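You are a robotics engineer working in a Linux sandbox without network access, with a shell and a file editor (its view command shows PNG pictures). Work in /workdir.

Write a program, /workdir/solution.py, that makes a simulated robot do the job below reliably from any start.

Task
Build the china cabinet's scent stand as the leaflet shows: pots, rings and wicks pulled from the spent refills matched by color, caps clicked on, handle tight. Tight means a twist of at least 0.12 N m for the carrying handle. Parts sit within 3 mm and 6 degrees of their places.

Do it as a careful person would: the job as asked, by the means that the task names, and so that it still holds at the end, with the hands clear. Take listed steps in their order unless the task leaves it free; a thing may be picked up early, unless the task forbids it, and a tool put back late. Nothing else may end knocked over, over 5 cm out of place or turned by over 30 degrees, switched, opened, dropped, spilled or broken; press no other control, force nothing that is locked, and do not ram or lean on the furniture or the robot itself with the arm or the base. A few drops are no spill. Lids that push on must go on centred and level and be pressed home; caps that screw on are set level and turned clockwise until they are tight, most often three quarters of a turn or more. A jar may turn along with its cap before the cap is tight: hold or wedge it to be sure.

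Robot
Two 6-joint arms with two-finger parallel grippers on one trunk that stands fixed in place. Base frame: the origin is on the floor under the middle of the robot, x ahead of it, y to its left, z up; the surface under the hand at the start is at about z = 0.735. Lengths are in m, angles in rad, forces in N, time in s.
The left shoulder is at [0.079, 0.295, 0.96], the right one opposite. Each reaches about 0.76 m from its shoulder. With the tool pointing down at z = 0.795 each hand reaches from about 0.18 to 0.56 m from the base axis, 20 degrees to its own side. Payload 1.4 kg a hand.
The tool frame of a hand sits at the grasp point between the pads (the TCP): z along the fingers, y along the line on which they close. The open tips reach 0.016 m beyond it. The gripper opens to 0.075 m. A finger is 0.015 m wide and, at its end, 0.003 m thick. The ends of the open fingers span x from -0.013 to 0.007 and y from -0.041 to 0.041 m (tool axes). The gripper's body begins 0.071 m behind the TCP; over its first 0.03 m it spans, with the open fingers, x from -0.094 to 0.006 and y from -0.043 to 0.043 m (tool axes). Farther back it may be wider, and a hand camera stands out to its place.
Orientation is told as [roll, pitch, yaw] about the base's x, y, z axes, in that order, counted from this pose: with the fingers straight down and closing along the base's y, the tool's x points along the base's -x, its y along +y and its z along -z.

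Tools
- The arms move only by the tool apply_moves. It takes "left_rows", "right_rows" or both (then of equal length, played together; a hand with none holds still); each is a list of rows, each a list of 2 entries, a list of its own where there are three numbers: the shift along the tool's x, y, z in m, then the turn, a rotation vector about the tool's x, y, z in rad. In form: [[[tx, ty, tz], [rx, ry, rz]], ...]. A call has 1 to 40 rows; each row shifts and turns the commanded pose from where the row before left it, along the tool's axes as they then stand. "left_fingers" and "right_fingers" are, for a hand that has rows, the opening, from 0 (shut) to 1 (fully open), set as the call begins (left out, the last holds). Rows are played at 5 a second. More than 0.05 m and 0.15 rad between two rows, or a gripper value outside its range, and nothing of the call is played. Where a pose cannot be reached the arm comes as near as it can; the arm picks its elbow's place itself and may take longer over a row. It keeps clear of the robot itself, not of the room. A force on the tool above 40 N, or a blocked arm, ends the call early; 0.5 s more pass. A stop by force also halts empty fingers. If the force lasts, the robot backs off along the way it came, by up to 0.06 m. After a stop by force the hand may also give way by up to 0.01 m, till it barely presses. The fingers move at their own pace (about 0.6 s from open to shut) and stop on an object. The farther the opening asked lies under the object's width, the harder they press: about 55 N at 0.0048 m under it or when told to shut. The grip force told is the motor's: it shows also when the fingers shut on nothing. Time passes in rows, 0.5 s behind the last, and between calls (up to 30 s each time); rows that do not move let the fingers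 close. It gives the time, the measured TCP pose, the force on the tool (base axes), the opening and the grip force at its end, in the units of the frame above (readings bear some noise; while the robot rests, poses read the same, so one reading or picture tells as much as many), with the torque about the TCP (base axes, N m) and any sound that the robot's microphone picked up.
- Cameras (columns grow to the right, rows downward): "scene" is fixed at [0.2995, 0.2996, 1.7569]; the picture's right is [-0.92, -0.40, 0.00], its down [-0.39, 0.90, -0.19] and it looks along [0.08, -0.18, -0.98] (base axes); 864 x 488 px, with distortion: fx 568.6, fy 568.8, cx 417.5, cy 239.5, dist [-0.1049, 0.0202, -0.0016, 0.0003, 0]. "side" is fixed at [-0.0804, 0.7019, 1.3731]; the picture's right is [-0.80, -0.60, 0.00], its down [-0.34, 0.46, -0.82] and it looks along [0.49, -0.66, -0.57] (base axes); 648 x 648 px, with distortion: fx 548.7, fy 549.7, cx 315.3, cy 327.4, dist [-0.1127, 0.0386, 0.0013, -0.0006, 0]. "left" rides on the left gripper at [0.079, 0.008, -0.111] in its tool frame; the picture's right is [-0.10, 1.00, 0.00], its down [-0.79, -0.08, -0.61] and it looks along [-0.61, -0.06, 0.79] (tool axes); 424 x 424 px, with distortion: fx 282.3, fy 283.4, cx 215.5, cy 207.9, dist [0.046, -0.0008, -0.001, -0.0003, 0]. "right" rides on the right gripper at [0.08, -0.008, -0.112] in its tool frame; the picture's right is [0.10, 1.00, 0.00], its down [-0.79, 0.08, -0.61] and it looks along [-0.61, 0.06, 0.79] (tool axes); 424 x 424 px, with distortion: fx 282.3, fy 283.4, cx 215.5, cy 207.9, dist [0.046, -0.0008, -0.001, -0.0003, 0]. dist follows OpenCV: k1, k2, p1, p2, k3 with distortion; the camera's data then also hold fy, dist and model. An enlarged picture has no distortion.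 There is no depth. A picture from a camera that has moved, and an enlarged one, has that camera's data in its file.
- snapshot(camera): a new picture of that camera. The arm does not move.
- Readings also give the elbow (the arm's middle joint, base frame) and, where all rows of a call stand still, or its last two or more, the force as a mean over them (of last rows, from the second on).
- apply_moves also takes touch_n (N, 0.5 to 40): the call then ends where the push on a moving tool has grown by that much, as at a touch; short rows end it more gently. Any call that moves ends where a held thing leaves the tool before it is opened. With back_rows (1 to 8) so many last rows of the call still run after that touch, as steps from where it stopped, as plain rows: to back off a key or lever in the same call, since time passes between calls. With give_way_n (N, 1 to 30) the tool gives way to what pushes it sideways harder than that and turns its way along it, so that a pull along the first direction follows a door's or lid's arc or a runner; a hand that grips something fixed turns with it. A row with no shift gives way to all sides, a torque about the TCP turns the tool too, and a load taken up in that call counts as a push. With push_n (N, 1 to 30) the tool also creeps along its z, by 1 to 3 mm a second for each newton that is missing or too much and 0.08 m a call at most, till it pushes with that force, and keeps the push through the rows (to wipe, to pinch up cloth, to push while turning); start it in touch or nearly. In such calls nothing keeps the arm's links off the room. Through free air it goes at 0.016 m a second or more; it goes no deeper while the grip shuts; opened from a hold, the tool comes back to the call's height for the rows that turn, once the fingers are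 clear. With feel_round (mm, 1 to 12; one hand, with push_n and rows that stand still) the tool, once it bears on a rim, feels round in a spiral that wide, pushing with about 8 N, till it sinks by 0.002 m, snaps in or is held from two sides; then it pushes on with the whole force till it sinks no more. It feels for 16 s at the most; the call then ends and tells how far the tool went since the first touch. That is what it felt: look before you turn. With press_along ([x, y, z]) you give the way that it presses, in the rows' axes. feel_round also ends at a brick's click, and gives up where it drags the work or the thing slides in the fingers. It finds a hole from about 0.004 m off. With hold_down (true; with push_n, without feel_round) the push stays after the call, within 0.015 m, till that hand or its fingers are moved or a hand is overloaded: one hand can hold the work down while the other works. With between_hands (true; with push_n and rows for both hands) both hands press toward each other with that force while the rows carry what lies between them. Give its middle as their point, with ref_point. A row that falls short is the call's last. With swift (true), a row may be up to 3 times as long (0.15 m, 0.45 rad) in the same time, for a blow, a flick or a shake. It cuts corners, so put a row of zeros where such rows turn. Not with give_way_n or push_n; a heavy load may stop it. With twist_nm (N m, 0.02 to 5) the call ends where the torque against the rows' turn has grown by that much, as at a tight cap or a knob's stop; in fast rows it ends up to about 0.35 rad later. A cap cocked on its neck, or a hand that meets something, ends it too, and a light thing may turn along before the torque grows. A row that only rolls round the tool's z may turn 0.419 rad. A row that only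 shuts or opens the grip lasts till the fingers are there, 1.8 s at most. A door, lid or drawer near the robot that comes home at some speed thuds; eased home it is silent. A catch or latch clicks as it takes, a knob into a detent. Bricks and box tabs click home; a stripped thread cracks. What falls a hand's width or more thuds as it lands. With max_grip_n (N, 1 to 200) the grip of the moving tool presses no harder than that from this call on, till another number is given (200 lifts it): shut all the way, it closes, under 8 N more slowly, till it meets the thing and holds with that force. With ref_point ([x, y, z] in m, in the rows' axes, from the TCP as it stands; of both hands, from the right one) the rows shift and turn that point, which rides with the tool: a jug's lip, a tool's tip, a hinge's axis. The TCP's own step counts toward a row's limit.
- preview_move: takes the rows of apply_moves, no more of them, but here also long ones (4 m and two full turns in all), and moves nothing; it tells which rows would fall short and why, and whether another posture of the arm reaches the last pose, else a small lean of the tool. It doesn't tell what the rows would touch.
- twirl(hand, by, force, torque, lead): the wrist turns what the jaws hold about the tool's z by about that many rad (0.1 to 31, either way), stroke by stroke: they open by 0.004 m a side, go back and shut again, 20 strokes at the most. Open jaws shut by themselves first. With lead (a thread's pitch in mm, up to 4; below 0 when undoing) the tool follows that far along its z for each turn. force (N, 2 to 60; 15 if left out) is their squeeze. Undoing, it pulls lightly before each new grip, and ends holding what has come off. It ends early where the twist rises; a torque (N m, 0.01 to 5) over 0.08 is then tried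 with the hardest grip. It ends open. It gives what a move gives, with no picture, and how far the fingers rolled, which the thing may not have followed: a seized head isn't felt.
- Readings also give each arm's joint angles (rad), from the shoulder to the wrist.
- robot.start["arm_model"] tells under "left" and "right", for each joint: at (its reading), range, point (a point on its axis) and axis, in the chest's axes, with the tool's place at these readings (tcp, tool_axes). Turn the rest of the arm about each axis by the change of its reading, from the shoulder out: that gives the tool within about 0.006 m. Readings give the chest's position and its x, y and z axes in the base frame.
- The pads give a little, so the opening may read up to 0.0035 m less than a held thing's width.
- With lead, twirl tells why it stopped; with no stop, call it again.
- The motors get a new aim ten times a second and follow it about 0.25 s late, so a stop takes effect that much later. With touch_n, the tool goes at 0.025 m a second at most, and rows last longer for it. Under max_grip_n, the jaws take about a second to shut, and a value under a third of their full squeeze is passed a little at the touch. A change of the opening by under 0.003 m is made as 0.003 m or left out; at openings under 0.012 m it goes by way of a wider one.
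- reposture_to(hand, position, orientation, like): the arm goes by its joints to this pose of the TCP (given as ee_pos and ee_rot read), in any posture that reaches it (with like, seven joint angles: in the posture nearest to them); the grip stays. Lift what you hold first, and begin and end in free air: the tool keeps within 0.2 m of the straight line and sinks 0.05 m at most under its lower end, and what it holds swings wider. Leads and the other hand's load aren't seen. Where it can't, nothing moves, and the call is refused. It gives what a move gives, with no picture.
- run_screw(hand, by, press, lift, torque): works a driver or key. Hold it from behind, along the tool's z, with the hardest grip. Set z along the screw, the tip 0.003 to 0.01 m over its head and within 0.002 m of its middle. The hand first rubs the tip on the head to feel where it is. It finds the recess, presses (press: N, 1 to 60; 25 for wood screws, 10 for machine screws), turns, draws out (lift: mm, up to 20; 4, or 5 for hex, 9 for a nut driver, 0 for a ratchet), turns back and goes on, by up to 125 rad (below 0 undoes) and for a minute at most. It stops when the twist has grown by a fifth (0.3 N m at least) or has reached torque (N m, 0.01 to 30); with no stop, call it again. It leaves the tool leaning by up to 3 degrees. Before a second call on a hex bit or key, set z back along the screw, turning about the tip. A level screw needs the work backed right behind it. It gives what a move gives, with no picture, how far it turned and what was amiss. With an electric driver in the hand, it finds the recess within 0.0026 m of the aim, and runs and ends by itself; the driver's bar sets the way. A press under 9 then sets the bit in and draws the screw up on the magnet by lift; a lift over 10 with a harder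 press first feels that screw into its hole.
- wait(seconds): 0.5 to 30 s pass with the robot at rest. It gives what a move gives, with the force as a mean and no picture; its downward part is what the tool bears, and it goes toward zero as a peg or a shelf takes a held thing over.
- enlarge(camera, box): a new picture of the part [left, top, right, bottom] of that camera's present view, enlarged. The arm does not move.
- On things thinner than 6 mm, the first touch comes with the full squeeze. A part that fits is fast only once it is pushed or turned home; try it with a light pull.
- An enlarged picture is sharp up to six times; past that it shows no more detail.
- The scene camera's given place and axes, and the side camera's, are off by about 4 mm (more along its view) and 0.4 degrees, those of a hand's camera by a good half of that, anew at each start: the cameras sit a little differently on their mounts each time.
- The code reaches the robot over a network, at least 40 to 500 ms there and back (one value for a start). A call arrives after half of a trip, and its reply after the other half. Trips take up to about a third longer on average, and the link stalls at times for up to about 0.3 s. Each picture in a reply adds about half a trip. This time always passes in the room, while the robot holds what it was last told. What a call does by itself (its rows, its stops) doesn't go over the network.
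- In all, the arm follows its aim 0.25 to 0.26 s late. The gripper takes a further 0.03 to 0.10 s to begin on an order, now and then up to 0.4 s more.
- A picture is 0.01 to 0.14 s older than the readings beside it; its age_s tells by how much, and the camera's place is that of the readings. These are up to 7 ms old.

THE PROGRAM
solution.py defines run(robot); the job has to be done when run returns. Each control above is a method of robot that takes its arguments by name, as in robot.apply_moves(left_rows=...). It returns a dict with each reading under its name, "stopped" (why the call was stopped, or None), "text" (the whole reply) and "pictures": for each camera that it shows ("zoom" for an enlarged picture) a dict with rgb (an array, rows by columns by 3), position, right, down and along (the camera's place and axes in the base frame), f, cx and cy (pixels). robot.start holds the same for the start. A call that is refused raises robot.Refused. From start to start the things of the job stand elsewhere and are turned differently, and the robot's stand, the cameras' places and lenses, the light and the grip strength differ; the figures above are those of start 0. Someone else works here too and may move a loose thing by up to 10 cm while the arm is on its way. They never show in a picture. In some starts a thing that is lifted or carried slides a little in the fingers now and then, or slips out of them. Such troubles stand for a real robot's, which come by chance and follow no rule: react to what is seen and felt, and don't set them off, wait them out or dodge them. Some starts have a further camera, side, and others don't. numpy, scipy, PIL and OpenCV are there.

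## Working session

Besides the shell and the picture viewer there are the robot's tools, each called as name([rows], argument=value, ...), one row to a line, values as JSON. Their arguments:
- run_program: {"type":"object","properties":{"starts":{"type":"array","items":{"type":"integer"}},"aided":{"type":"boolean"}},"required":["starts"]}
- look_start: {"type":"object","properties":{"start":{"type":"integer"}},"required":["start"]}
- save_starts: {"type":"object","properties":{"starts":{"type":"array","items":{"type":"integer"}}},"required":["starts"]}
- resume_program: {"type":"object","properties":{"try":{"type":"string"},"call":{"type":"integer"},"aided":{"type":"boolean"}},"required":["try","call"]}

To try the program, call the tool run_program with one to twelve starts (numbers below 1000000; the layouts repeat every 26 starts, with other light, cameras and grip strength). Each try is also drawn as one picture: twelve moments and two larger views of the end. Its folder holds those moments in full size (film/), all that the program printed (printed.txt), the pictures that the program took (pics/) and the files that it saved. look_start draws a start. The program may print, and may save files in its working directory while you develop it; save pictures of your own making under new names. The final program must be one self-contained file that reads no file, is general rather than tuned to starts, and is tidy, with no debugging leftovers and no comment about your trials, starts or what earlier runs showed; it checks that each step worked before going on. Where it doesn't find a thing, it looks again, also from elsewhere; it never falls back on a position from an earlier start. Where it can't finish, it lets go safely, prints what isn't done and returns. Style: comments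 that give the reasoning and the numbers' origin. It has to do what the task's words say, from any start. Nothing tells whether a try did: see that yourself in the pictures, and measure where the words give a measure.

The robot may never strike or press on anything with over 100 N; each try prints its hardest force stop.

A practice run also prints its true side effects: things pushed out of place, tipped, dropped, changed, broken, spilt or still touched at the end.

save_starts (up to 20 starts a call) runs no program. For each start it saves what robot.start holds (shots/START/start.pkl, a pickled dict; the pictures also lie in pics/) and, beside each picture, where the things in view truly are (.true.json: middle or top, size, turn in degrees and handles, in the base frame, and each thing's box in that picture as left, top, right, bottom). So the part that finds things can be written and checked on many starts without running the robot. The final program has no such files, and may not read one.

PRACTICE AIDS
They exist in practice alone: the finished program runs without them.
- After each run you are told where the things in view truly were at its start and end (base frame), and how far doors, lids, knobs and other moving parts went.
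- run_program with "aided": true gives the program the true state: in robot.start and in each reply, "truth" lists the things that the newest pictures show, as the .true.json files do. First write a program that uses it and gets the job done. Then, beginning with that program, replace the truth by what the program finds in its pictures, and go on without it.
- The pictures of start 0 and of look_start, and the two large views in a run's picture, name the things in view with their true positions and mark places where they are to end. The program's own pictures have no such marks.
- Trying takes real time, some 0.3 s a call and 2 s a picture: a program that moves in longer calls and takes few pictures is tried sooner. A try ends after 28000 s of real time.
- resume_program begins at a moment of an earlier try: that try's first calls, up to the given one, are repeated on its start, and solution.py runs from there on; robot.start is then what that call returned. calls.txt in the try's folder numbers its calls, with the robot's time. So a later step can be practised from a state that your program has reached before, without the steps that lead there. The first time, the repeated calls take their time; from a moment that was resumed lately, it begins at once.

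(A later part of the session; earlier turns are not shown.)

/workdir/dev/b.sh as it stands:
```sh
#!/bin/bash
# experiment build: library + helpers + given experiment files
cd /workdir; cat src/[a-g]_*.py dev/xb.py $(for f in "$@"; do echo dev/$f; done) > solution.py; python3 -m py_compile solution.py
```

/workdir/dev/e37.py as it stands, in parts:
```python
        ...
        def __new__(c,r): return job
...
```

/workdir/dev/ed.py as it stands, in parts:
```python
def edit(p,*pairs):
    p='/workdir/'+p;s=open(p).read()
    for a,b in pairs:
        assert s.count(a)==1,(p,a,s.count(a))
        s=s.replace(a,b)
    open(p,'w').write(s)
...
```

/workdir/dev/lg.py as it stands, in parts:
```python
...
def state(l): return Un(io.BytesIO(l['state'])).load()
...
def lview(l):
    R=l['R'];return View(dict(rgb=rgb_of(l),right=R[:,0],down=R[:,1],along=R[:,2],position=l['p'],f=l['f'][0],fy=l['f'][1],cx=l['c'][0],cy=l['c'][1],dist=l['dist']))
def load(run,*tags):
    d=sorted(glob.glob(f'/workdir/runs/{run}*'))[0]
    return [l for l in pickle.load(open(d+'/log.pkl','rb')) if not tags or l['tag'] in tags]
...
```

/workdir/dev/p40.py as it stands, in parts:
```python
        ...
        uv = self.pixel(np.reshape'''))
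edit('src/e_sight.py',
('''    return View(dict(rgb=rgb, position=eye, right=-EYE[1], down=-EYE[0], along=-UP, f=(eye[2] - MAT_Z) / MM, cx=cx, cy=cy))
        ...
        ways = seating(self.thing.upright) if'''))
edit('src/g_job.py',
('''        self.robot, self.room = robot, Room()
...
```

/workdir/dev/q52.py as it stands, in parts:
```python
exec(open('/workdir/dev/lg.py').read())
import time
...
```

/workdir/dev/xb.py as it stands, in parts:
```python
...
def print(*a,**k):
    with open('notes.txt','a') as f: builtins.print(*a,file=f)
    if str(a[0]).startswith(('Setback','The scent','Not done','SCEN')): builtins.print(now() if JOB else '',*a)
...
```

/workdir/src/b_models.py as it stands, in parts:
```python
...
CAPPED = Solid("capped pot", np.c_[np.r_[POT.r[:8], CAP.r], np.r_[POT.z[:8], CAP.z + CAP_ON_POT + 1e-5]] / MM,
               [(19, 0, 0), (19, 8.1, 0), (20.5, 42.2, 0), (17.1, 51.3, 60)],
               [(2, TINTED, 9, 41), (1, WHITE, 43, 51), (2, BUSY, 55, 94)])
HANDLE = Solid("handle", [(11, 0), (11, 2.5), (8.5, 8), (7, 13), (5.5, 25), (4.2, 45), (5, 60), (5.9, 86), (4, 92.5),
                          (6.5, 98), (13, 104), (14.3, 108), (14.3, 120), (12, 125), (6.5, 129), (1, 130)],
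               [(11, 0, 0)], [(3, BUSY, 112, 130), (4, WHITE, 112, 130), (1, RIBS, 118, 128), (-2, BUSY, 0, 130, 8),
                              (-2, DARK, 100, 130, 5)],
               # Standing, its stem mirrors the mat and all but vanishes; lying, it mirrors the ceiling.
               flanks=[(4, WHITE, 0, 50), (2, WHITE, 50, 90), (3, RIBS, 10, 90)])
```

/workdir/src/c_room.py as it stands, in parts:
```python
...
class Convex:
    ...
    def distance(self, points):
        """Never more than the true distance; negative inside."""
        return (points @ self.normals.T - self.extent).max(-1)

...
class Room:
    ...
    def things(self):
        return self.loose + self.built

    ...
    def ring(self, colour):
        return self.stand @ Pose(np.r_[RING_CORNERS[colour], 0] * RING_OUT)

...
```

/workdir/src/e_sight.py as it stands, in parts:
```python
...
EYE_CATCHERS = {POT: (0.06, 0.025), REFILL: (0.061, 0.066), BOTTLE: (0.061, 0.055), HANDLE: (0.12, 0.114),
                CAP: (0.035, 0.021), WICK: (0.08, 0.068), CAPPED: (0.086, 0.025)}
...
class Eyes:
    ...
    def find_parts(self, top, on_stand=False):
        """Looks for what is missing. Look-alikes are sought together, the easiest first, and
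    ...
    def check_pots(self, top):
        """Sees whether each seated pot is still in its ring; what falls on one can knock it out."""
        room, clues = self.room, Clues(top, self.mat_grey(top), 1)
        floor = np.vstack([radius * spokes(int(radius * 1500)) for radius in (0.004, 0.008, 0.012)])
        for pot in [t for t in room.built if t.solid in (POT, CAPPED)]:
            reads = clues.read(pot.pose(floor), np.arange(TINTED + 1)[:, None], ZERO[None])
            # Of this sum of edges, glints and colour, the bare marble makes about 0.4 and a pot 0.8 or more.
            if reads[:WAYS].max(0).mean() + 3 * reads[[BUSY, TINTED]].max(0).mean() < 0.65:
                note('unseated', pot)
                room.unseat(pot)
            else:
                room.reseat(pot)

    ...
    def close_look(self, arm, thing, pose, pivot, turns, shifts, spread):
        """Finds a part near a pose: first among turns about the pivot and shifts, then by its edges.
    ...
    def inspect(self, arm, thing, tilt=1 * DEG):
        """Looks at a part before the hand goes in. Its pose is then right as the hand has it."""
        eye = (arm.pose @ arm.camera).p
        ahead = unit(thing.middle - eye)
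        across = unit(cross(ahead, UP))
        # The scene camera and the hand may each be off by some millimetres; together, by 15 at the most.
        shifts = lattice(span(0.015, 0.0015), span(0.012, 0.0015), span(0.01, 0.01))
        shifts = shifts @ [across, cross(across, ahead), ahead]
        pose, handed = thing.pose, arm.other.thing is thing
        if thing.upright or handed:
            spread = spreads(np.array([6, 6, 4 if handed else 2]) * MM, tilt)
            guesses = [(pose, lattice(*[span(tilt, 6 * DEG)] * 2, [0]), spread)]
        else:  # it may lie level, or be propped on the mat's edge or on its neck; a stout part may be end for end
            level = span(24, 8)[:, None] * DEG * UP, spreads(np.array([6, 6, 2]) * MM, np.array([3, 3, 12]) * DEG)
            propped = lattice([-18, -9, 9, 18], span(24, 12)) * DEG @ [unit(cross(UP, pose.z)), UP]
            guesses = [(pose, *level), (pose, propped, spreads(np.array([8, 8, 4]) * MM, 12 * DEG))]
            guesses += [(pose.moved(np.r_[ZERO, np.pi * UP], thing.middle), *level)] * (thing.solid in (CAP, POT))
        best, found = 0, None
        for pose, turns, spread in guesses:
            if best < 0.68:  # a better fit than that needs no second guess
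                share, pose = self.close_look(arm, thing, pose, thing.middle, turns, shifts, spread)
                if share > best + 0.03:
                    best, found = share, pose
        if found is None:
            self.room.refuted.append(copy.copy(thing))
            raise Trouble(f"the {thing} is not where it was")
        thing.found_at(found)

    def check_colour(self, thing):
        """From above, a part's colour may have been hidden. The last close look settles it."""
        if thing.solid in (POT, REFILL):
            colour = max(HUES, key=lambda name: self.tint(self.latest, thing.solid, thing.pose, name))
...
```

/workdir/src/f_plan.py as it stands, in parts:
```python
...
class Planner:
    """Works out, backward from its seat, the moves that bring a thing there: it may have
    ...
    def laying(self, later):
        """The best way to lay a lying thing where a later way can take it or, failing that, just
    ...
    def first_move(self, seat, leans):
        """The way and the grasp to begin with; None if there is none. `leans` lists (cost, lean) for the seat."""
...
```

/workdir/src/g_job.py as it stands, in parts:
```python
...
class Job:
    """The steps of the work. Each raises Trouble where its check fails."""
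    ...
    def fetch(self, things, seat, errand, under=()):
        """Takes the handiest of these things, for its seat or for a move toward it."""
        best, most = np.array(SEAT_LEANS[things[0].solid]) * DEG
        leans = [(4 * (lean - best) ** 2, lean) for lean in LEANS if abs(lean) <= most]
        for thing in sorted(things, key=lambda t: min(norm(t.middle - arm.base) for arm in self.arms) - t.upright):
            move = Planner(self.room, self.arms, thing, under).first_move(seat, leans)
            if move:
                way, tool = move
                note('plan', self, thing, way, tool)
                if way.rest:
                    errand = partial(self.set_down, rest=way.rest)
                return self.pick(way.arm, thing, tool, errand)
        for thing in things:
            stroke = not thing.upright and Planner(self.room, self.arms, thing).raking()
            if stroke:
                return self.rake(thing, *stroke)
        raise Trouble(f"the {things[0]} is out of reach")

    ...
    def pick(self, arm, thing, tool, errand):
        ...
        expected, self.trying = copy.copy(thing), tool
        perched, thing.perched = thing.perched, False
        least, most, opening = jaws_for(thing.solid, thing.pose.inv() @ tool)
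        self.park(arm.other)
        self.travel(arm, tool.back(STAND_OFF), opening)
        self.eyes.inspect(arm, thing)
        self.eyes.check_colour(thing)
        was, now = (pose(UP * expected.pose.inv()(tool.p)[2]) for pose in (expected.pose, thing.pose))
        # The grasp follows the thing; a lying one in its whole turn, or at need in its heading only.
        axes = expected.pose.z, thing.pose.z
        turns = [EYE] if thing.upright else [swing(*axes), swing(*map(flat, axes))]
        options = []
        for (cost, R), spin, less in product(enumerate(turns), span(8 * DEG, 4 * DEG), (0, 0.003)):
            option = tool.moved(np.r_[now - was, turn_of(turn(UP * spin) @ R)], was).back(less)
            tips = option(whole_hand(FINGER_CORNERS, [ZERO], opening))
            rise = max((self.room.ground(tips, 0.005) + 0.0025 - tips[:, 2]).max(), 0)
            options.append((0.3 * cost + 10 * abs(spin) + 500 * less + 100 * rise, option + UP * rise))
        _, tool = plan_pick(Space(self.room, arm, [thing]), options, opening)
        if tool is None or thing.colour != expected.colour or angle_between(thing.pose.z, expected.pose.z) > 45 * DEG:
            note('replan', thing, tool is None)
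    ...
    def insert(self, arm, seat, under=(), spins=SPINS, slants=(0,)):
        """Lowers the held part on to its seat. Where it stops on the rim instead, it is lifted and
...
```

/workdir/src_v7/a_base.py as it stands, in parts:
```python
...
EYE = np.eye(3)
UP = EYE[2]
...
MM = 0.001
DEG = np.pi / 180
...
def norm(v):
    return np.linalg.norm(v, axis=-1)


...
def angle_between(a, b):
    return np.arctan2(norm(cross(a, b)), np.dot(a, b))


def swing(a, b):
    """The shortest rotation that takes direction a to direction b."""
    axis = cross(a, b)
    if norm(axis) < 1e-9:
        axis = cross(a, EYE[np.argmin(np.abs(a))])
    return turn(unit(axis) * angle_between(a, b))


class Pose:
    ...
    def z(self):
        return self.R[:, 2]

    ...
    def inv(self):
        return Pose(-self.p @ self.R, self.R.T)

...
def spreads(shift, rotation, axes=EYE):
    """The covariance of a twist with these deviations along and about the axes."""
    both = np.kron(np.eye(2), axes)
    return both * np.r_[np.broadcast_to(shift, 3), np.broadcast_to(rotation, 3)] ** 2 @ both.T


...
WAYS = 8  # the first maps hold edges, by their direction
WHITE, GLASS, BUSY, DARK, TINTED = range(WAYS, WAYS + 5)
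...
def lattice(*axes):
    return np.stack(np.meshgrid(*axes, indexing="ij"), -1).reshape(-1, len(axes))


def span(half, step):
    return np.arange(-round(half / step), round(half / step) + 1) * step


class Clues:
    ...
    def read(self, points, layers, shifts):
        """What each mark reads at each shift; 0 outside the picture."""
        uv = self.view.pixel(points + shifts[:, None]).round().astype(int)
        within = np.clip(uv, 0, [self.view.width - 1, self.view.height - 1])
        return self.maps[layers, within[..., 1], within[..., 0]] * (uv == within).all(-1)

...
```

```bash
cd /workdir; python3 - <<'E'
import sys;sys.path.insert(0,'dev')
from ed import edit
edit('src/e_sight.py',("""            # Of this sum of edges, glints and colour, the bare marble makes about 0.4 and a pot 0.8 or more.
            if reads[:WAYS].max(0).mean() + 3 * reads[[BUSY, TINTED]].max(0).mean() < 0.65:""","""            # Of this sum of edges, glints and colour, the bare marble makes 0.5 at most and a pot 0.8 or more.
            if reads[:WAYS].max(0).mean() + 3 * reads[[BUSY, TINTED]].max(0).mean() < 0.6:"""))
edit('src/g_job.py',('''        for thing in sorted(things, key=lambda t: min(norm(t.middle - arm.base) for arm in self.arms) - t.upright):
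            move = Planner(self.room, self.arms, thing, under).first_move(seat, leans)
''','''        things = sorted(things, key=lambda t: min(norm(t.middle - arm.base) for arm in self.arms) - t.upright)
        # If none can be taken, what has fallen within a hand's width of them is laid elsewhere.
        fallen = [t for t in self.room.loose if t.away and not t.upright and t not in things
                  and norm(t.middle - things[0].middle) < 0.1]
        for thing in things + fallen:
            planner = Planner(self.room, self.arms, thing, under)
            move = planner.laying([])[1] if thing in fallen else planner.first_move(seat, leans)
'''))
E
cat > dev/q54.py <<'E'
exec(open('/workdir/dev/lg.py').read())
import time
def replay(l,tilts):
    eyes,arm,thing,pose,pivot,turns,shifts,spread=state(l);v=lview(l);arm.look=lambda *a:v;eyes.room.refuted=[]
    if not thing.pose or pose.z[2]<.9: return None
    s0,p0=eyes.close_look(arm,thing,pose,pivot,turns,shifts,spread)
    top=pose(UP*EYE_CATCHERS[thing.solid][0]);t0=time.time()
    s1,p1=eyes.close_look(arm,thing,pose,top,tilts,shifts,spreads(np.array([6,6,3])*MM,12*DEG))
    t=[t for t in l['truth'] or [] if 'handle' in t['name']]
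    return round(s0,2),round(s1,2),p1 and round(np.arccos(p1.z[2])/DEG,1),p1 and p1.z[:2].round(2),t and t[0]['tilt'],round(time.time()-t0,1)
T=lattice(*[span(18*DEG,6*DEG)]*2,[0]);T=T[(norm(T)>5*DEG)&(norm(T)<20*DEG)]
for run in ['045']+sorted(os.path.basename(os.path.dirname(p)) for p in glob.glob('runs/0[3-5]*/log.pkl')):
    for l in load(run,'close'):
        if l['name']=='handle' and not l['held']:
            try: r=replay(l,T)
            except Exception as e: r=None
            if r: print(run,l['n'],r,flush=True)
E
OMP_NUM_THREADS=1 timeout 550 python3 dev/q54.py
```

```text
045 9 (0.73, 0.77, np.float64(1.0), array([-0.02,  0.01]), 0, 1.1)
045 33 (0, 0.76, np.float64(12.0), array([-0.21, -0.02]), 12, 1.2)
045 60 (0.48, 0.66, np.float64(11.8), array([-0.2 , -0.01]), 12, 1.1)
031_start111 864 (0.62, 0.54, np.float64(2.8), array([-0.05,  0.01]), 0, 1.2)
031_start112 698 (0.68, 0.53, np.float64(4.5), array([-0.08,  0.  ]), 0, 1.2)
031_start113 738 (0.69, 0.55, np.float64(14.1), array([-0.22,  0.11]), 0, 1.1)
031_start113 757 (0.72, 0.51, np.float64(4.5), array([-0.08,  0.01]), 0, 1.3)
031_start114 809 (0.69, 0.58, np.float64(2.5), array([-0.04,  0.01]), 0, 1.3)
031_start116 694 (0.73, 0.51, np.float64(8.5), array([-0.12,  0.08]), 0, 1.3)
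031_start119 804 (0.62, 0.79, np.float64(12.6), array([-0.2 ,  0.08]), 0, 0.9)
031_start119 823 (0.6, 0.48, np.float64(5.7), array([-0.1, -0. ]), 0, 1.3)
031_start120 736 (0.68, 0.54, np.float64(3.8), array([-0.06,  0.02]), 0, 1.3)
031_start122 749 (0.57, 0.54, np.float64(5.1), array([ 0.07, -0.06]), 0, 1.2)
031_start124 750 (0.71, 0.65, np.float64(0.5), array([-0.  ,  0.01]), 0, 1.1)
031_start124 772 (0.59, 0, None, None, 0, 1.2)
031_start128 716 (0.66, 0.62, np.float64(3.9), array([-0.07,  0.01]), 0, 1.2)
031_start129 768 (0.78, 0.87, np.float64(7.3), array([-0.11,  0.06]), 0, 0.9)
031_start129 790 (0.64, 0.45, np.float64(5.1), array([-0.09, -0.01]), 0, 1.3)
034_start58 38 (0.69, 0.59, np.float64(1.5), array([-0.03, -0.  ]), 0, 1.1)
034_start75 36 (0.6, 0.48, np.float64(12.7), array([-0.19,  0.1 ]), 0, 1.1)
034_start75 142 (0.61, 0.51, np.float64(5.7), array([ 0.1, -0. ]), 0, 1.1)
037_start135 728 (0.7, 0.65, np.float64(2.4), array([ 0.04, -0.02]), 0, 1.2)
037_start151 668 (0.69, 0.51, np.float64(4.7), array([-0.07,  0.04]), 0, 1.2)
037_start153 777 (0.77, 0.59, np.float64(11.7), array([ 0.18, -0.1 ]), 0, 1.2)
037_start179 789 (0.68, 0.54, np.float64(3.3), array([-0.06, -0.  ]), 0, 1.2)
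038_start203 740 (0.79, 0.55, np.float64(17.9), array([-0.3 ,  0.07]), 0, 1.2)
038_start205 645 (0.72, 0.54, np.float64(16.9), array([-0.29,  0.01]), 0, 1.2)
038_start210 833 (0.73, 0.5, np.float64(18.7), array([-0.29, -0.14]), 0, 1.2)
038_start210 852 (0.55, 0.55, np.float64(7.1), array([-0.08, -0.09]), 0, 1.2)
038_start217 719 (0.69, 0.72, np.float64(8.2), array([-0.13,  0.05]), 0, 0.9)
038_start217 740 (0.56, 0, None, None, 0, 1.2)
038_start221 1008 (0.76, 0.82, np.float64(3.1), array([-0.05,  0.03]), 0, 0.9)
038_start221 1031 (0.63, 0.47, np.float64(7.6), array([-0.11, -0.07]), 0, 1.1)
038_start223 802 (0.52, 0.55, np.float64(11.6), array([-0.18,  0.09]), 0, 1.1)
038_start223 823 (0.45, 0.36, np.float64(14.8), array([-0.25,  0.04]), 0, 1.2)
038_start228 715 (0.7, 0.71, np.float64(0.6), array([ 0.01, -0.  ]), 0, 1.0)
038_start233 765 (0.85, 0.78, np.float64(12.0), array([-0.18,  0.1 ]), 0, 0.9)
038_start233 784 (0.61, 0, None, None, 0, 1.2)
038_start233 801 (0.56, 0.43, np.float64(4.2), array([0.07, 0.01]), 0, 1.2)
039_start228 9 (0.64, 0.69, np.float64(1.1), array([-0.02,  0.01]), 0, 1.1)
039_start228 29 (0.65, 0.44, np.float64(5.3), array([-0.09,  0.  ]), 0, 1.2)
040_start228 9 (0.7, 0.75, np.float64(2.0), array([-0.03,  0.01]), 0, 1.1)
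040_start228 32 (0.71, 0.62, np.float64(12.4), array([ 0.09, -0.2 ]), 0, 1.2)
041_start228 9 (0.7, 0.79, np.float64(2.1), array([-0.03,  0.02]), 0, 1.1)
041_start228 32 (0.59, 0.48, np.float64(13.0), array([-0.21, -0.08]), 0, 1.2)
042_start228 9 (0.68, 0.72, np.float64(1.2), array([-0.02,  0.01]), 0, 1.1)
042_start228 31 (0.59, 0.46, np.float64(7.2), array([-0.12,  0.01]), 0, 1.3)
042_start228 92 (0.56, 0.41, np.float64(6.2), array([0.11, 0.  ]), 0, 1.3)
043_start228 9 (0.68, 0.77, np.float64(2.4), array([-0.04,  0.02]), 0, 1.1)
043_start228 30 (0.58, 0.46, np.float64(6.2), array([-0.11, -0.  ]), 0, 1.3)
043_start228 88 (0.53, 0.5, np.float64(18.7), array([-0.3,  0.1]), 0, 1.3)
045_start228 9 (0.73, 0.77, np.float64(1.0), array([-0.02,  0.01]), 0, 1.1)
045_start228 33 (0, 0.76, np.float64(12.0), array([-0.21, -0.02]), 12, 1.2)
045_start228 60 (0.48, 0.66, np.float64(11.8), array([-0.2 , -0.01]), 12, 1.2)
046_start205 7 (0.74, 0.54, np.float64(16.3), array([-0.28,  0.  ]), 0, 1.2)
046_start205 67 (0.55, 0, None, None, 0, 1.3)
047_start205 7 (0.76, 0.51, np.float64(19.9), array([-0.32,  0.13]), 0, 1.2)
047_start205 63 (0.55, 0, None, None, 0, 1.2)
048_start205 7 (0.76, 0.54, np.float64(17.8), array([-0.29,  0.08]), 0, 1.2)
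048_start205 107 (0.62, 0, None, None, 0, 1.3)
049_start205 7 (0.77, 0.57, np.float64(18.8), array([-0.31,  0.09]), 0, 1.2)
049_start205 65 (0.63, 0.51, np.float64(5.6), array([-0.1,  0. ]), 0, 1.3)
050_start205 7 (0.75, 0.5, np.float64(12.6), array([-0.19,  0.1 ]), 0, 1.2)
050_start205 133 (0.54, 0, None, None, 0, 1.3)
```

```bash
cd /workdir; python3 - <<'E'
import sys;sys.path.insert(0,'dev')
from ed import edit
edit('src/e_sight.py',("""                if share > best + 0.03:
                    best, found = share, pose
        if found is None:
""","""                if share > best + 0.03:
                    best, found = share, pose
        if best < 0.5 and thing.upright and thing.away and not (handed or thing.perched):
            # What has slipped may stand askew, on the edge of the mat or the plate; the survey went by its top.
            top, spread = thing.pose(UP * EYE_CATCHERS[thing.solid][0]), spreads(np.array([6, 6, 3]) * MM, 12 * DEG)
            turns = lattice(*[span(18 * DEG, 6 * DEG)] * 2, [0])
            share, pose = self.close_look(arm, thing, thing.pose, top, turns, shifts, spread)
            found = pose if share > best + 0.1 else found
        if found is None:
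"""))
edit('src/g_job.py',("""        # The grasp follows the thing; a lying one in its whole turn, or at need in its heading only.
        axes = expected.pose.z, thing.pose.z
        turns = [EYE] if thing.upright else [swing(*axes), swing(*map(flat, axes))]
""","""        # The grasp follows the thing; one that lies or leans in its whole turn, or at need in its heading only.
        axes = expected.pose.z, thing.pose.z
        turns = [swing(*axes)] * (angle_between(thing.pose.z, UP) > 6 * DEG)
        turns += [EYE if thing.upright else swing(*map(flat, axes))]
"""))
E
grep -n "def angle_between" -A3 src/a_base.py
cat > dev/q55.py <<'E'
exec(open('/workdir/dev/lg.py').read())
import time
for run,n in (('045',33),('045',60)):
    l=[l for l in load(run,'close') if l['n']==n][0]
    eyes,arm,thing,pose,pivot,turns,shifts,spread=state(l);v=lview(l);arm.look=lambda *a:v;eyes.room.refuted=[]
    t0=time.time();eyes.inspect(arm,thing);print(thing.pose.z,thing.middle,time.time()-t0)
for run,n in (('038_start228',748),('038_start228',851)):
    l=[l for l in load(run,'top') if l['n']==n][0]
    eyes,=state(l);r=eyes.room;r.refuted=[];r.shunned=[];v=lview(l);t0=time.time()
    eyes.check_pots(v);eyes.find_parts(v);h=[t for t in r.loose if t.solid is CAPPED]
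    job=Job.__new__(Job);job.room=r;job.arms=eyes.arms;job.eyes=eyes
    job.pick=lambda arm,thing,tool,errand:print('pick',arm.name,thing,thing.middle,tool.z,errand.keywords['rest'].p)
    job.rake=lambda *a:print('rake',a[0])
    print([(str(t),t.middle,t.upright) for t in r.loose if t.solid in (HANDLE,CAPPED)])
    try: job.fetch(h,r.ring(h[0].colour),None)
    except Trouble as e: print(e)
    print(time.time()-t0)
E
OMP_NUM_THREADS=1 python3 dev/q55.py
```

```text
55:def angle_between(a, b):
56-    return np.arctan2(norm(cross(a, b)), np.dot(a, b))
57-
58-
[-0.2077 -0.0169  0.978 ] [0.6002 0.0503 0.8079] 1.7751545906066895
[-0.2048 -0.0144  0.9787] [0.5999 0.0496 0.8084] 1.711404800415039
[('red capped pot', array([0.3855, 0.0416, 0.7878]), np.False_), ('handle', array([0.4873, 0.1236, 0.7656]), np.False_)]
rake red capped pot
16.941911697387695
[('red capped pot', array([0.4114, 0.0429, 0.7878]), np.False_), ('handle', array([0.4879, 0.1256, 0.7656]), np.False_)]
rake red capped pot
18.195810317993164
```

```bash
cd /workdir; python3 - <<'E'
import sys;sys.path.insert(0,'dev')
from ed import edit
edit('src/g_job.py',('''        # If none can be taken, what has fallen within a hand's width of them is laid elsewhere.
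        fallen = [t for t in self.room.loose if t.away and not t.upright and t not in things
                  and norm(t.middle - things[0].middle) < 0.1]
''','''        # If none can be taken, what has fallen within the open fingers' 4 cm of the handiest is laid elsewhere.
        fallen = [t for t in self.room.loose if t.away and not t.upright and t not in things
                  and t.solid.distance(t.pose.inv()(things[0].pose(things[0].solid.skin))).min() < 0.04]
'''))
E
OMP_NUM_THREADS=1 python3 dev/q55.py; echo "['t5',(0,0),(25,0),(-25,0),(180,0),(8,0),(90,0),(-90,0)]" > tmp/scen.txt; dev/b.sh e37.py
```

```text
[-0.2077 -0.0169  0.978 ] [0.6002 0.0503 0.8079] 1.7261900901794434
[-0.2048 -0.0144  0.9787] [0.5999 0.0496 0.8084] 1.7150382995605469
[('red capped pot', array([0.3855, 0.0416, 0.7878]), np.False_), ('handle', array([0.4873, 0.1236, 0.7656]), np.False_)]
rake red capped pot
17.824472665786743
[('red capped pot', array([0.4114, 0.0429, 0.7878]), np.False_), ('handle', array([0.4879, 0.1256, 0.7656]), np.False_)]
pick left handle [0.4879 0.1256 0.7656] [-0.0185 -0.5296 -0.848 ] [0.3873 0.2202 0.7634]
29.575793743133545
```

resume_program(try="038_start228", call=712, aided=true)

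```text
start 228: the program crashed; ended at 1325 s after 9 calls; force stops 0; side effects: none; picture: runs/051_start228/film.png
truly, at the start (base frame, m): yellow scent pot middle [0.348, -0.092, 0.773], turned -108.0 degrees; yellow wick middle [0.415, 0.282, 0.788], turned -99.0 degrees; purple scent pot middle [0.4, 0.192, 0.773], turned -90.0 degrees; purple wick middle [0.415, -0.188, 0.788], turned -93.0 degrees; red scent pot middle [0.468, -0.113, 0.773], turned -87.0 degrees; red wick middle [0.49, 0.377, 0.788], turned -87.0 degrees; green scent pot middle [0.478, 0.239, 0.773], turned 2.0 degrees; green wick middle [0.49, -0.283, 0.788], turned -81.0 degrees; pierced cap middle [0.589, 0.202, 0.759], turned -32.0 degrees; pierced cap middle [0.638, -0.043, 0.759], turned -139.0 degrees; pierced cap middle [0.608, 0.28, 0.759], turned 153.0 degrees; pierced cap middle [0.641, -0.175, 0.759], turned -152.0 degrees; carrying handle middle [0.615, 0.047, 0.808], turned 0.0 degrees; lilac refill bottle middle [0.415, -0.188, 0.773], turned -93.0 degrees; lemon refill bottle middle [0.415, 0.282, 0.773], turned -99.0 degrees; pine refill bottle middle [0.49, -0.283, 0.773], turned -81.0 degrees
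truly, at the end (base frame, m): yellow scent pot middle [0.522, 0.09, 0.789], turned -84.0 degrees; yellow wick middle [0.523, 0.089, 0.807], turned -117.0 degrees; purple scent pot middle [0.524, 0.004, 0.789], turned -113.0 degrees; purple wick middle [0.524, 0.004, 0.807], turned -61.0 degrees; red scent pot middle [0.437, 0.091, 0.789], turned -63.0 degrees; red wick middle [0.437, 0.09, 0.807], turned -130.0 degrees; green scent pot middle [0.437, 0.004, 0.789], turned -23.0 degrees; green wick middle [0.436, 0.003, 0.807], turned -34.0 degrees; pierced cap middle [0.522, 0.09, 0.832], turned 137.0 degrees; pierced cap middle [0.437, 0.004, 0.832], turned -36.0 degrees; pierced cap middle [0.524, 0.004, 0.832], turned 31.0 degrees; pierced cap middle [0.437, 0.091, 0.832], turned -162.0 degrees; carrying handle middle [0.615, 0.047, 0.808], turned 0.0 degrees; marble scent stand middle [0.48, 0.047, 0.758], turned -90.0 degrees; grey baize board middle [0.5, 0.047, 0.745], turned -90.0 degrees; scent stand leaflet middle [0.794, 0.112, 0.868], turned -90.0 degrees
 SCEN from ('038_start228', 712) 1311.7 1311.7
Traceback (most recent call last):
  File "solution.py", line 2431, in run
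    try: main(Proxy(robot))
         ~~~~^^^^^^^^^^^^^^
  File "solution.py", line 2540, in main
    topple(job,*S[scenario(S[0],len(S)-1)+1])
    ~~~~~~^^^^^^^^^^^^^^^^^^^^^^^^^^^^^^^^^^^
  File "solution.py", line 2523, in topple
    job.advance()
    ~~~~~~~~~~~^^
  File "solution.py", line 2312, in advance
    self.fetch(self.seek(HANDLE), room.stand + UP * HANDLE_ON_STUD, self.start_handle)
    ~~~~~~~~~~^^^^^^^^^^^^^^^^^^^^^^^^^^^^^^^^^^^^^^^^^^^^^^^^^^^^^^^^^^^^^^^^^^^^^^^^
  File "solution.py", line 1851, in fetch
    return self.pick(way.arm, thing, tool, errand)
           ~~~~~~~~~^^^^^^^^^^^^^^^^^^^^^^^^^^^^^^
  File "solution.py", line 1884, in pick
    turns = [swing(*axes)] * (angle_between(thing.pose.z, UP) > 6 * DEG)
            ~~~~~~~~~~~~~~~^~~~~~~~~~~~~~~~~~~~~~~~~~~~~~~~~~~~~~~~~~~~~
TypeError: can't multiply sequence by non-int of type 'numpy.bool'
```

```bash
cd /workdir; python3 - <<'E'
import sys;sys.path.insert(0,'dev')
from ed import edit
edit('src/g_job.py',("""        turns = [swing(*axes)] * (angle_between(thing.pose.z, UP) > 6 * DEG)
""","""        turns = [swing(*axes)] if angle_between(thing.pose.z, UP) > 6 * DEG else []
"""))
E
grep -n "\] \* (" src/*.py | cut -c1-170; echo "['t6',(0,0),(25,0),(-25,0),(180,0),(8,0),(90,0),(-90,0)]" > tmp/scen.txt; dev/b.sh e37.py
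```

```text
src/a_base.py:401:        return self.maps[layers, within[..., 1], within[..., 0]] * (uv == within).all(-1)
src/c_room.py:94:        return [(self.solid, True)] * (self.solid is not WICK) + [(self.solid, False)] * bool(may_lie)
src/e_sight.py:301:            guesses += [(pose.moved(np.r_[ZERO, np.pi * UP], thing.middle), *level)] * (thing.solid in (CAP, POT))
src/g_job.py:236:        for poses in ([Pose()] * (thing.solid is not WICK), level, [hanging]):
src/g_job.py:556:        return [step for step in steps if not room.placed(*step)] + [(HANDLE, None)] * (not room.tight) + strays
```

resume_program(try="038_start228", call=712, aided=true)

```text
start 228: the program ran to its end; ended at 1596 s after 146 calls; force stops 0; side effects: none; picture: runs/052_start228/film.png
truly, at the start (base frame, m): yellow scent pot middle [0.348, -0.092, 0.773], turned -108.0 degrees; yellow wick middle [0.415, 0.282, 0.788], turned -99.0 degrees; purple scent pot middle [0.4, 0.192, 0.773], turned -90.0 degrees; purple wick middle [0.415, -0.188, 0.788], turned -93.0 degrees; red scent pot middle [0.468, -0.113, 0.773], turned -87.0 degrees; red wick middle [0.49, 0.377, 0.788], turned -87.0 degrees; green scent pot middle [0.478, 0.239, 0.773], turned 2.0 degrees; green wick middle [0.49, -0.283, 0.788], turned -81.0 degrees; pierced cap middle [0.589, 0.202, 0.759], turned -32.0 degrees; pierced cap middle [0.638, -0.043, 0.759], turned -139.0 degrees; pierced cap middle [0.608, 0.28, 0.759], turned 153.0 degrees; pierced cap middle [0.641, -0.175, 0.759], turned -152.0 degrees; carrying handle middle [0.615, 0.047, 0.808], turned 0.0 degrees; lilac refill bottle middle [0.415, -0.188, 0.773], turned -93.0 degrees; lemon refill bottle middle [0.415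, 0.282, 0.773], turned -99.0 degrees; pine refill bottle middle [0.49, -0.283, 0.773], turned -81.0 degrees
truly, at the end (base frame, m): yellow scent pot middle [0.522, 0.09, 0.789], turned -84.0 degrees; purple scent pot middle [0.524, 0.004, 0.789], turned -113.0 degrees; red scent pot middle [0.437, 0.091, 0.789], turned -63.0 degrees; green scent pot middle [0.437, 0.004, 0.789], turned -23.0 degrees; pierced cap middle [0.522, 0.09, 0.832], turned 137.0 degrees; pierced cap middle [0.437, 0.004, 0.832], turned -36.0 degrees; pierced cap middle [0.524, 0.004, 0.832], turned 31.0 degrees; pierced cap middle [0.437, 0.091, 0.832], turned -162.0 degrees; carrying handle middle [0.585, 0.048, 0.807], turned 1.0 degrees; lemon refill bottle middle [0.417, 0.283, 0.773], turned -101.0 degrees; cherry refill bottle middle [0.495, 0.378, 0.773], turned -91.0 degrees; lilac refill bottle middle [0.417, -0.188, 0.773], turned -96.0 degrees; pine refill bottle middle [0.493, -0.283, 0.773], turned -79.0 degrees
 SCEN from ('038_start228', 712) 1311.7 1311.7
[  14 t 1332 r   22 c   3] SCEN topple 0 0 foot [0.6053 0.0534 0.7698]
[  18 t 1338 r   30 c   3] SCEN lies [('carrying han', [0.585, 0.048, 0.807], 28, 1.0)]
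[  28 t 1350 r   49 c  10] SCEN seen (array([0.5515, 0.0603, 0.824 ]), array([-0., -0.,  1.]))
[  32 t 1365 r   61 c  12] Setback: the handle is not where it was.
[  42 t 1378 r   84 c  21] Setback: the handle is out of reach.
[  52 t 1407 r  115 c  29] Setback: the handle is not where it was.
[  62 t 1420 r  137 c  37] Setback: the handle is out of reach.
[  68 t 1432 r  155 c  45] Setback: the handle is out of reach.
[  74 t 1444 r  175 c  53] Setback: the handle is out of reach.
[  80 t 1456 r  195 c  61] Setback: the handle is out of reach.
[  86 t 1469 r  214 c  69] Setback: the handle is out of reach.
[  92 t 1481 r  234 c  78] Setback: the handle is out of reach.
[  98 t 1494 r  255 c  87] Setback: the handle is out of reach.
[ 104 t 1506 r  274 c  95] Setback: the handle is out of reach.
[ 110 t 1518 r  293 c 103] Setback: the handle is out of reach.
[ 116 t 1530 r  312 c 111] Setback: the handle is out of reach.
[ 122 t 1543 r  331 c 120] Setback: the handle is out of reach.
[ 128 t 1556 r  350 c 128] Setback: the handle is out of reach.
[ 134 t 1568 r  368 c 136] Setback: the handle is out of reach.
[ 140 t 1580 r  387 c 145] Setback: the handle is out of reach.
[ 146 t 1593 r  404 c 151] Not done: handle
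```

```bash
cd /workdir; cut -c1-200 runs/052_*/notes.txt | head -30; grep -n "HANDLE = " -B3 -A12 src/b_models.py; cat dev/cl.py
```

```text
SCEN from ('038_start228', 712) 1311.7 1311.7
[   6 t 1313 r    6 c   2] check stand share 0.63/659 [-0.1  0.5] 0.1
[   6 t 1313 r    7 c   3] survey loose 5 built 12 missing []
[   6 t 1313 r    7 c   3] plan handle left cost 1.5 at [0.6115 0.0505 0.808 ] rest [0.4673 0.1988 0.857 ]
[   9 t 1325 r   15 c   3]   close left handle  score 0.90 share 0.72/136 moved [0.7 0.1 0.1] [0.  0.1 0. ] est-true [-2.8  3.6  0.1] tilt 0.1/0 yaw -40/0.0
[  13 t 1331 r   19 c   3] clasp left handle lean 42 w 0.0276
SCEN topple 0 0 foot [0.6053 0.0534 0.7698]
SCEN lies [('carrying han', [0.585, 0.048, 0.807], 28, 1.0)]
[  28 t 1350 r   44 c   5] check stand share 0.63/662 [-0.1  0.4] 0.1
[  28 t 1350 r   49 c  10] survey loose 5 built 12 missing []
SCEN seen (array([0.5515, 0.0603, 0.824 ]), array([-0., -0.,  1.]))
[  28 t 1350 r   50 c  11] plan handle left cost 0.1 at [0.5515 0.0603 0.824 ] rest None
[  31 t 1365 r   59 c  11]   close left handle  score 0.54 share 0.34/127 moved [6.5 7.2 0.2] [-0.2 -0.1 -0. ] est-true [-27.   19.5  17.2] tilt 0.3/28 yaw 116/1.0
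[  32 t 1365 r   61 c  12]   close left handle  score 0.56 share 0.39/142 moved [ 5.  -5.5  2.3] [ 7.2 -9.9  0. ] est-true [-19.   13.5  20.6] tilt 12.3/28 yaw -144/1.0
Setback: the handle is not where it was.
[  42 t 1378 r   77 c  13] check stand share 0.63/663 [-0.1  0.4] 0.0
[  42 t 1378 r   83 c  19] survey loose 5 built 12 missing []
Setback: the handle is out of reach.
[  48 t 1391 r   97 c  22] check stand share 0.62/653 [-0.1  0.4] 0.1
[  48 t 1391 r  103 c  27] survey loose 5 built 12 missing []
[  48 t 1391 r  103 c  28] plan handle left cost 0.1 at [0.5515 0.0603 0.824 ] rest None
[  51 t 1407 r  113 c  28]   close left handle  score 0.55 share 0.41/109 moved [-3.7  8.4 -0.9] [-0.6  1.1  0. ] est-true [-37.1  20.7  16.1] tilt 1.2/28 yaw 29/1.0
[  52 t 1407 r  115 c  29]   close left handle  score 0.56 share 0.43/119 moved [-2.   7.3 -2.3] [ 2.6 -1.7 -0. ] est-true [-33.8  22.   14.7] tilt 3.1/28 yaw -123/1.0
Setback: the handle is not where it was.
[  62 t 1420 r  130 c  30] check stand share 0.61/663 [-0.1  0.4] 0.0
[  62 t 1420 r  135 c  36] survey loose 5 built 12 missing []
Setback: the handle is out of reach.
[  68 t 1432 r  148 c  38] check stand share 0.62/650 [-0.1  0.5] 0.1
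[  68 t 1432 r  154 c  44] survey loose 5 built 12 missing []
Setback: the handle is out of reach.
232-CAPPED = Solid("capped pot", np.c_[np.r_[POT.r[:8], CAP.r], np.r_[POT.z[:8], CAP.z + CAP_ON_POT + 1e-5]] / MM,
233-               [(19, 0, 0), (19, 8.1, 0), (20.5, 42.2, 0), (17.1, 51.3, 60)],
234-               [(2, TINTED, 9, 41), (1, WHITE, 43, 51), (2, BUSY, 55, 94)])
235:HANDLE = Solid("handle", [(11, 0), (11, 2.5), (8.5, 8), (7, 13), (5.5, 25), (4.2, 45), (5, 60), (5.9, 86), (4, 92.5),
236-                          (6.5, 98), (13, 104), (14.3, 108), (14.3, 120), (12, 125), (6.5, 129), (1, 130)],
237-               [(11, 0, 0)], [(3, BUSY, 112, 130), (4, WHITE, 112, 130), (1, RIBS, 118, 128), (-2, BUSY, 0, 130, 8),
238-                              (-2, DARK, 100, 130, 5)],
239-               # Standing, its stem mirrors the mat and all but vanishes; lying, it mirrors the ceiling.
240-               flanks=[(4, WHITE, 0, 50), (2, WHITE, 50, 90), (3, RIBS, 10, 90)])
# cl.py run cols scale n1 n2 ... : close looks with the fit drawn
exec(open('/workdir/dev/lg.py').read())
run,cols,scale=sys.argv[1:4];ns=[int(x) for x in sys.argv[4:]]
ims=[]
for l in load(run,'close','stand'):
    if l['n'] in ns:
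        v=lview(l)
        if l['tag']=='close':
            st=state(l);im=draw(v,medges(st[2].solid.close_edges,Pose(*l['fit']),v)) if not os.environ.get('RAW') else v.rgb[...,::-1].copy()
        else:
            eyes,arm=state(l);E=medges(eyes.stand_model,eyes.room.stand,v);ok=eyes.unhidden(arm)(v,E)
            im=draw(v,E[ok],im=draw(v,E[~ok],col=(0,0,255),rad=.6))
        ims.append(label(im,f"{l['n']} {l.get('name','')}"))
mont(ims,'/workdir/pics/m1.png',int(cols),float(scale),False)
```

View /workdir/runs/052_start228/film.png

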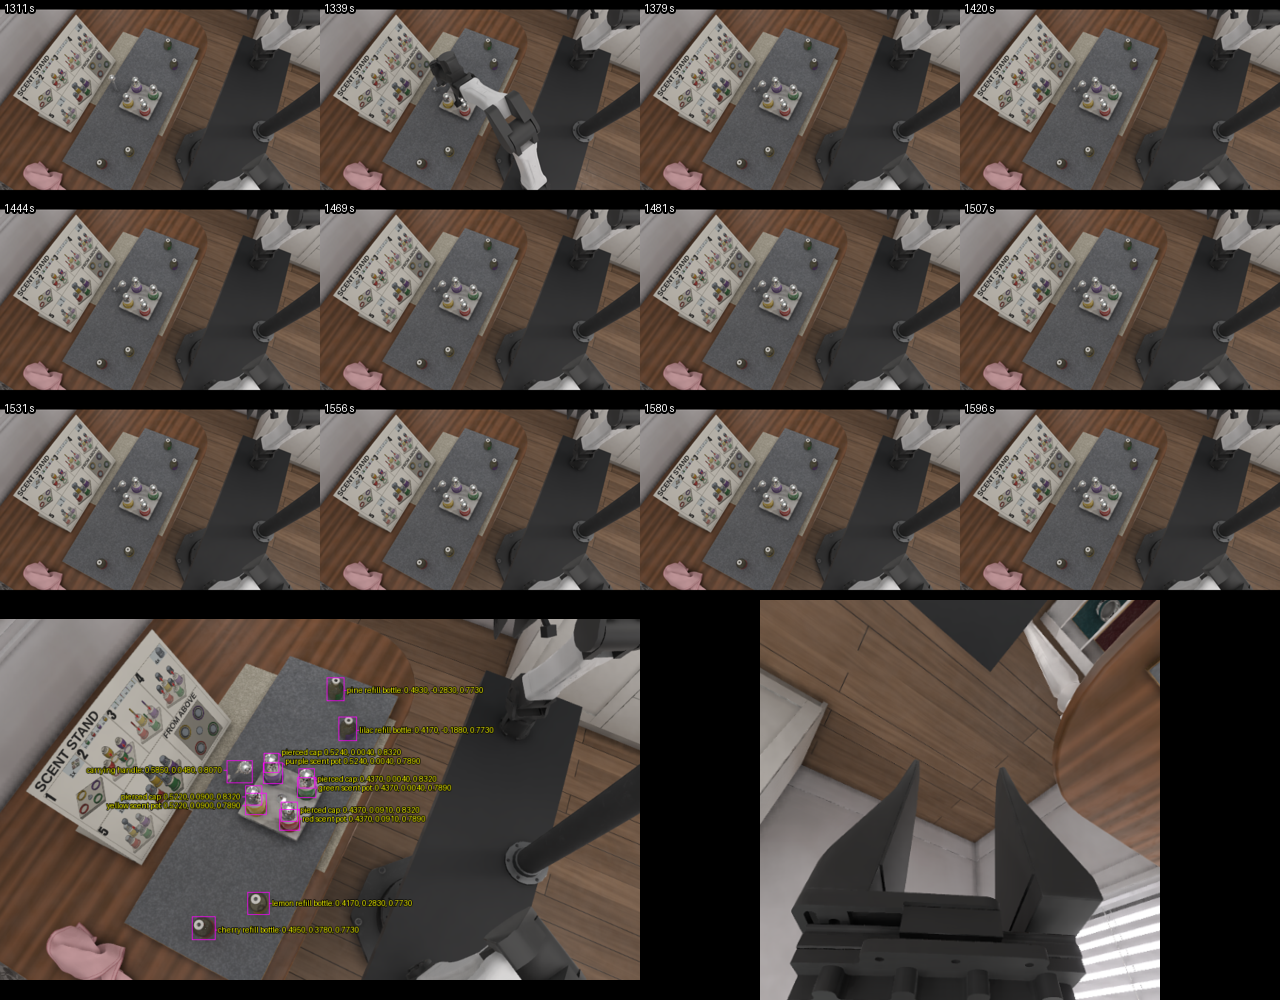

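```bash
cd /workdir; (OMP_NUM_THREADS=1 timeout 500 python3 dev/mock.py all 0 5 13 > tmp/mock_a.txt 2>&1 &  OMP_NUM_THREADS=1 timeout 500 python3 dev/mock.py all 20 2 17 > tmp/mock_b.txt 2>&1; wait); tail -n 5 tmp/mock_a.txt tmp/mock_b.txt | cut -c1-250; cat dev/full.py; dev/b.sh full.py
```

```text
==> tmp/mock_a.txt <==
0 sim 872 calls 425 cpu 21 l:pot20 l:pot20 l:pot20 l:pot20 l:ref20 r:ref60 l:emp50 v l:ref20 r:ref60 l:emp50 v l:ref20 r:ref60 l:emp50 v r:ref20 l:ref60 r:emp50 v l:cap38 v l:cap10 P6/40N r:cap10 _ l:cap50 v l:cap10 P6/37N l:cap10 _ l:cap50 v l:cap10
5 sim 856 calls 419 cpu 20 l:pot20 l:pot20 r:pot20 l:pot20 l:ref20 r:ref60 l:emp50 v r:ref27 l:ref60 r:emp57 v l:ref20 r:ref60 l:emp50 v r:ref20 l:ref60 r:emp50 v l:cap38 v l:cap10 P6/37N r:cap17 _ l:cap50 v l:cap20 P14/34N l:cap50 v l:cap10 P7/44N r
13 sim 898 calls 443 cpu 15 l:pot27 l:pot33 r:pot27 l:pot20 l:ref33 r:ref60 l:emp63 v r:ref39 l:ref60 r:emp69 v l:ref20 r:ref60 l:emp50 v r:ref27 l:ref60 r:emp57 v l:cap33 P24/32N l:cap24 _ l:cap44 v l:cap33 P23/30N r:cap24 _ r:cap38 v l:cap20 P14/37

==> tmp/mock_b.txt <==
20 sim 900 calls 443 cpu 17 l:pot20 l:pot20 r:pot20 l:pot20 l:ref20 r:ref60 l:emp50 v r:ref27 l:ref60 r:emp57 v l:ref20 r:ref60 l:emp50 v r:ref20 l:ref60 r:emp50 v l:cap17 _ l:cap38 v l:cap20 P14/35N l:cap24 _ l:cap50 v l:cap27 P19/32N r:cap32 _ r:ca
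2 sim 864 calls 425 cpu 19 r:pot20 r:pot20 r:pot20 l:pot20 l:ref27 r:ref60 l:emp57 v r:ref20 l:ref60 r:emp50 v l:ref20 r:ref60 l:emp50 v r:ref20 l:ref60 r:emp50 v l:cap10 _ l:cap38 v l:cap20 P14/34N l:cap32 _ l:cap50 v r:cap20 P14/38N r:cap50 v r:cap
17 sim 856 calls 413 cpu 18 l:pot20 l:pot20 l:pot20 l:pot20 l:ref20 r:ref60 l:emp50 v l:ref20 r:ref60 l:emp50 v l:ref20 r:ref60 l:emp50 v r:ref20 l:ref60 r:emp50 v l:cap50 v l:cap10 P6/39N r:cap50 v l:cap10 P6/36N l:cap10 _ r:cap50 v l:cap10 P7/48N r
def main(robot): run_job(robot)
```

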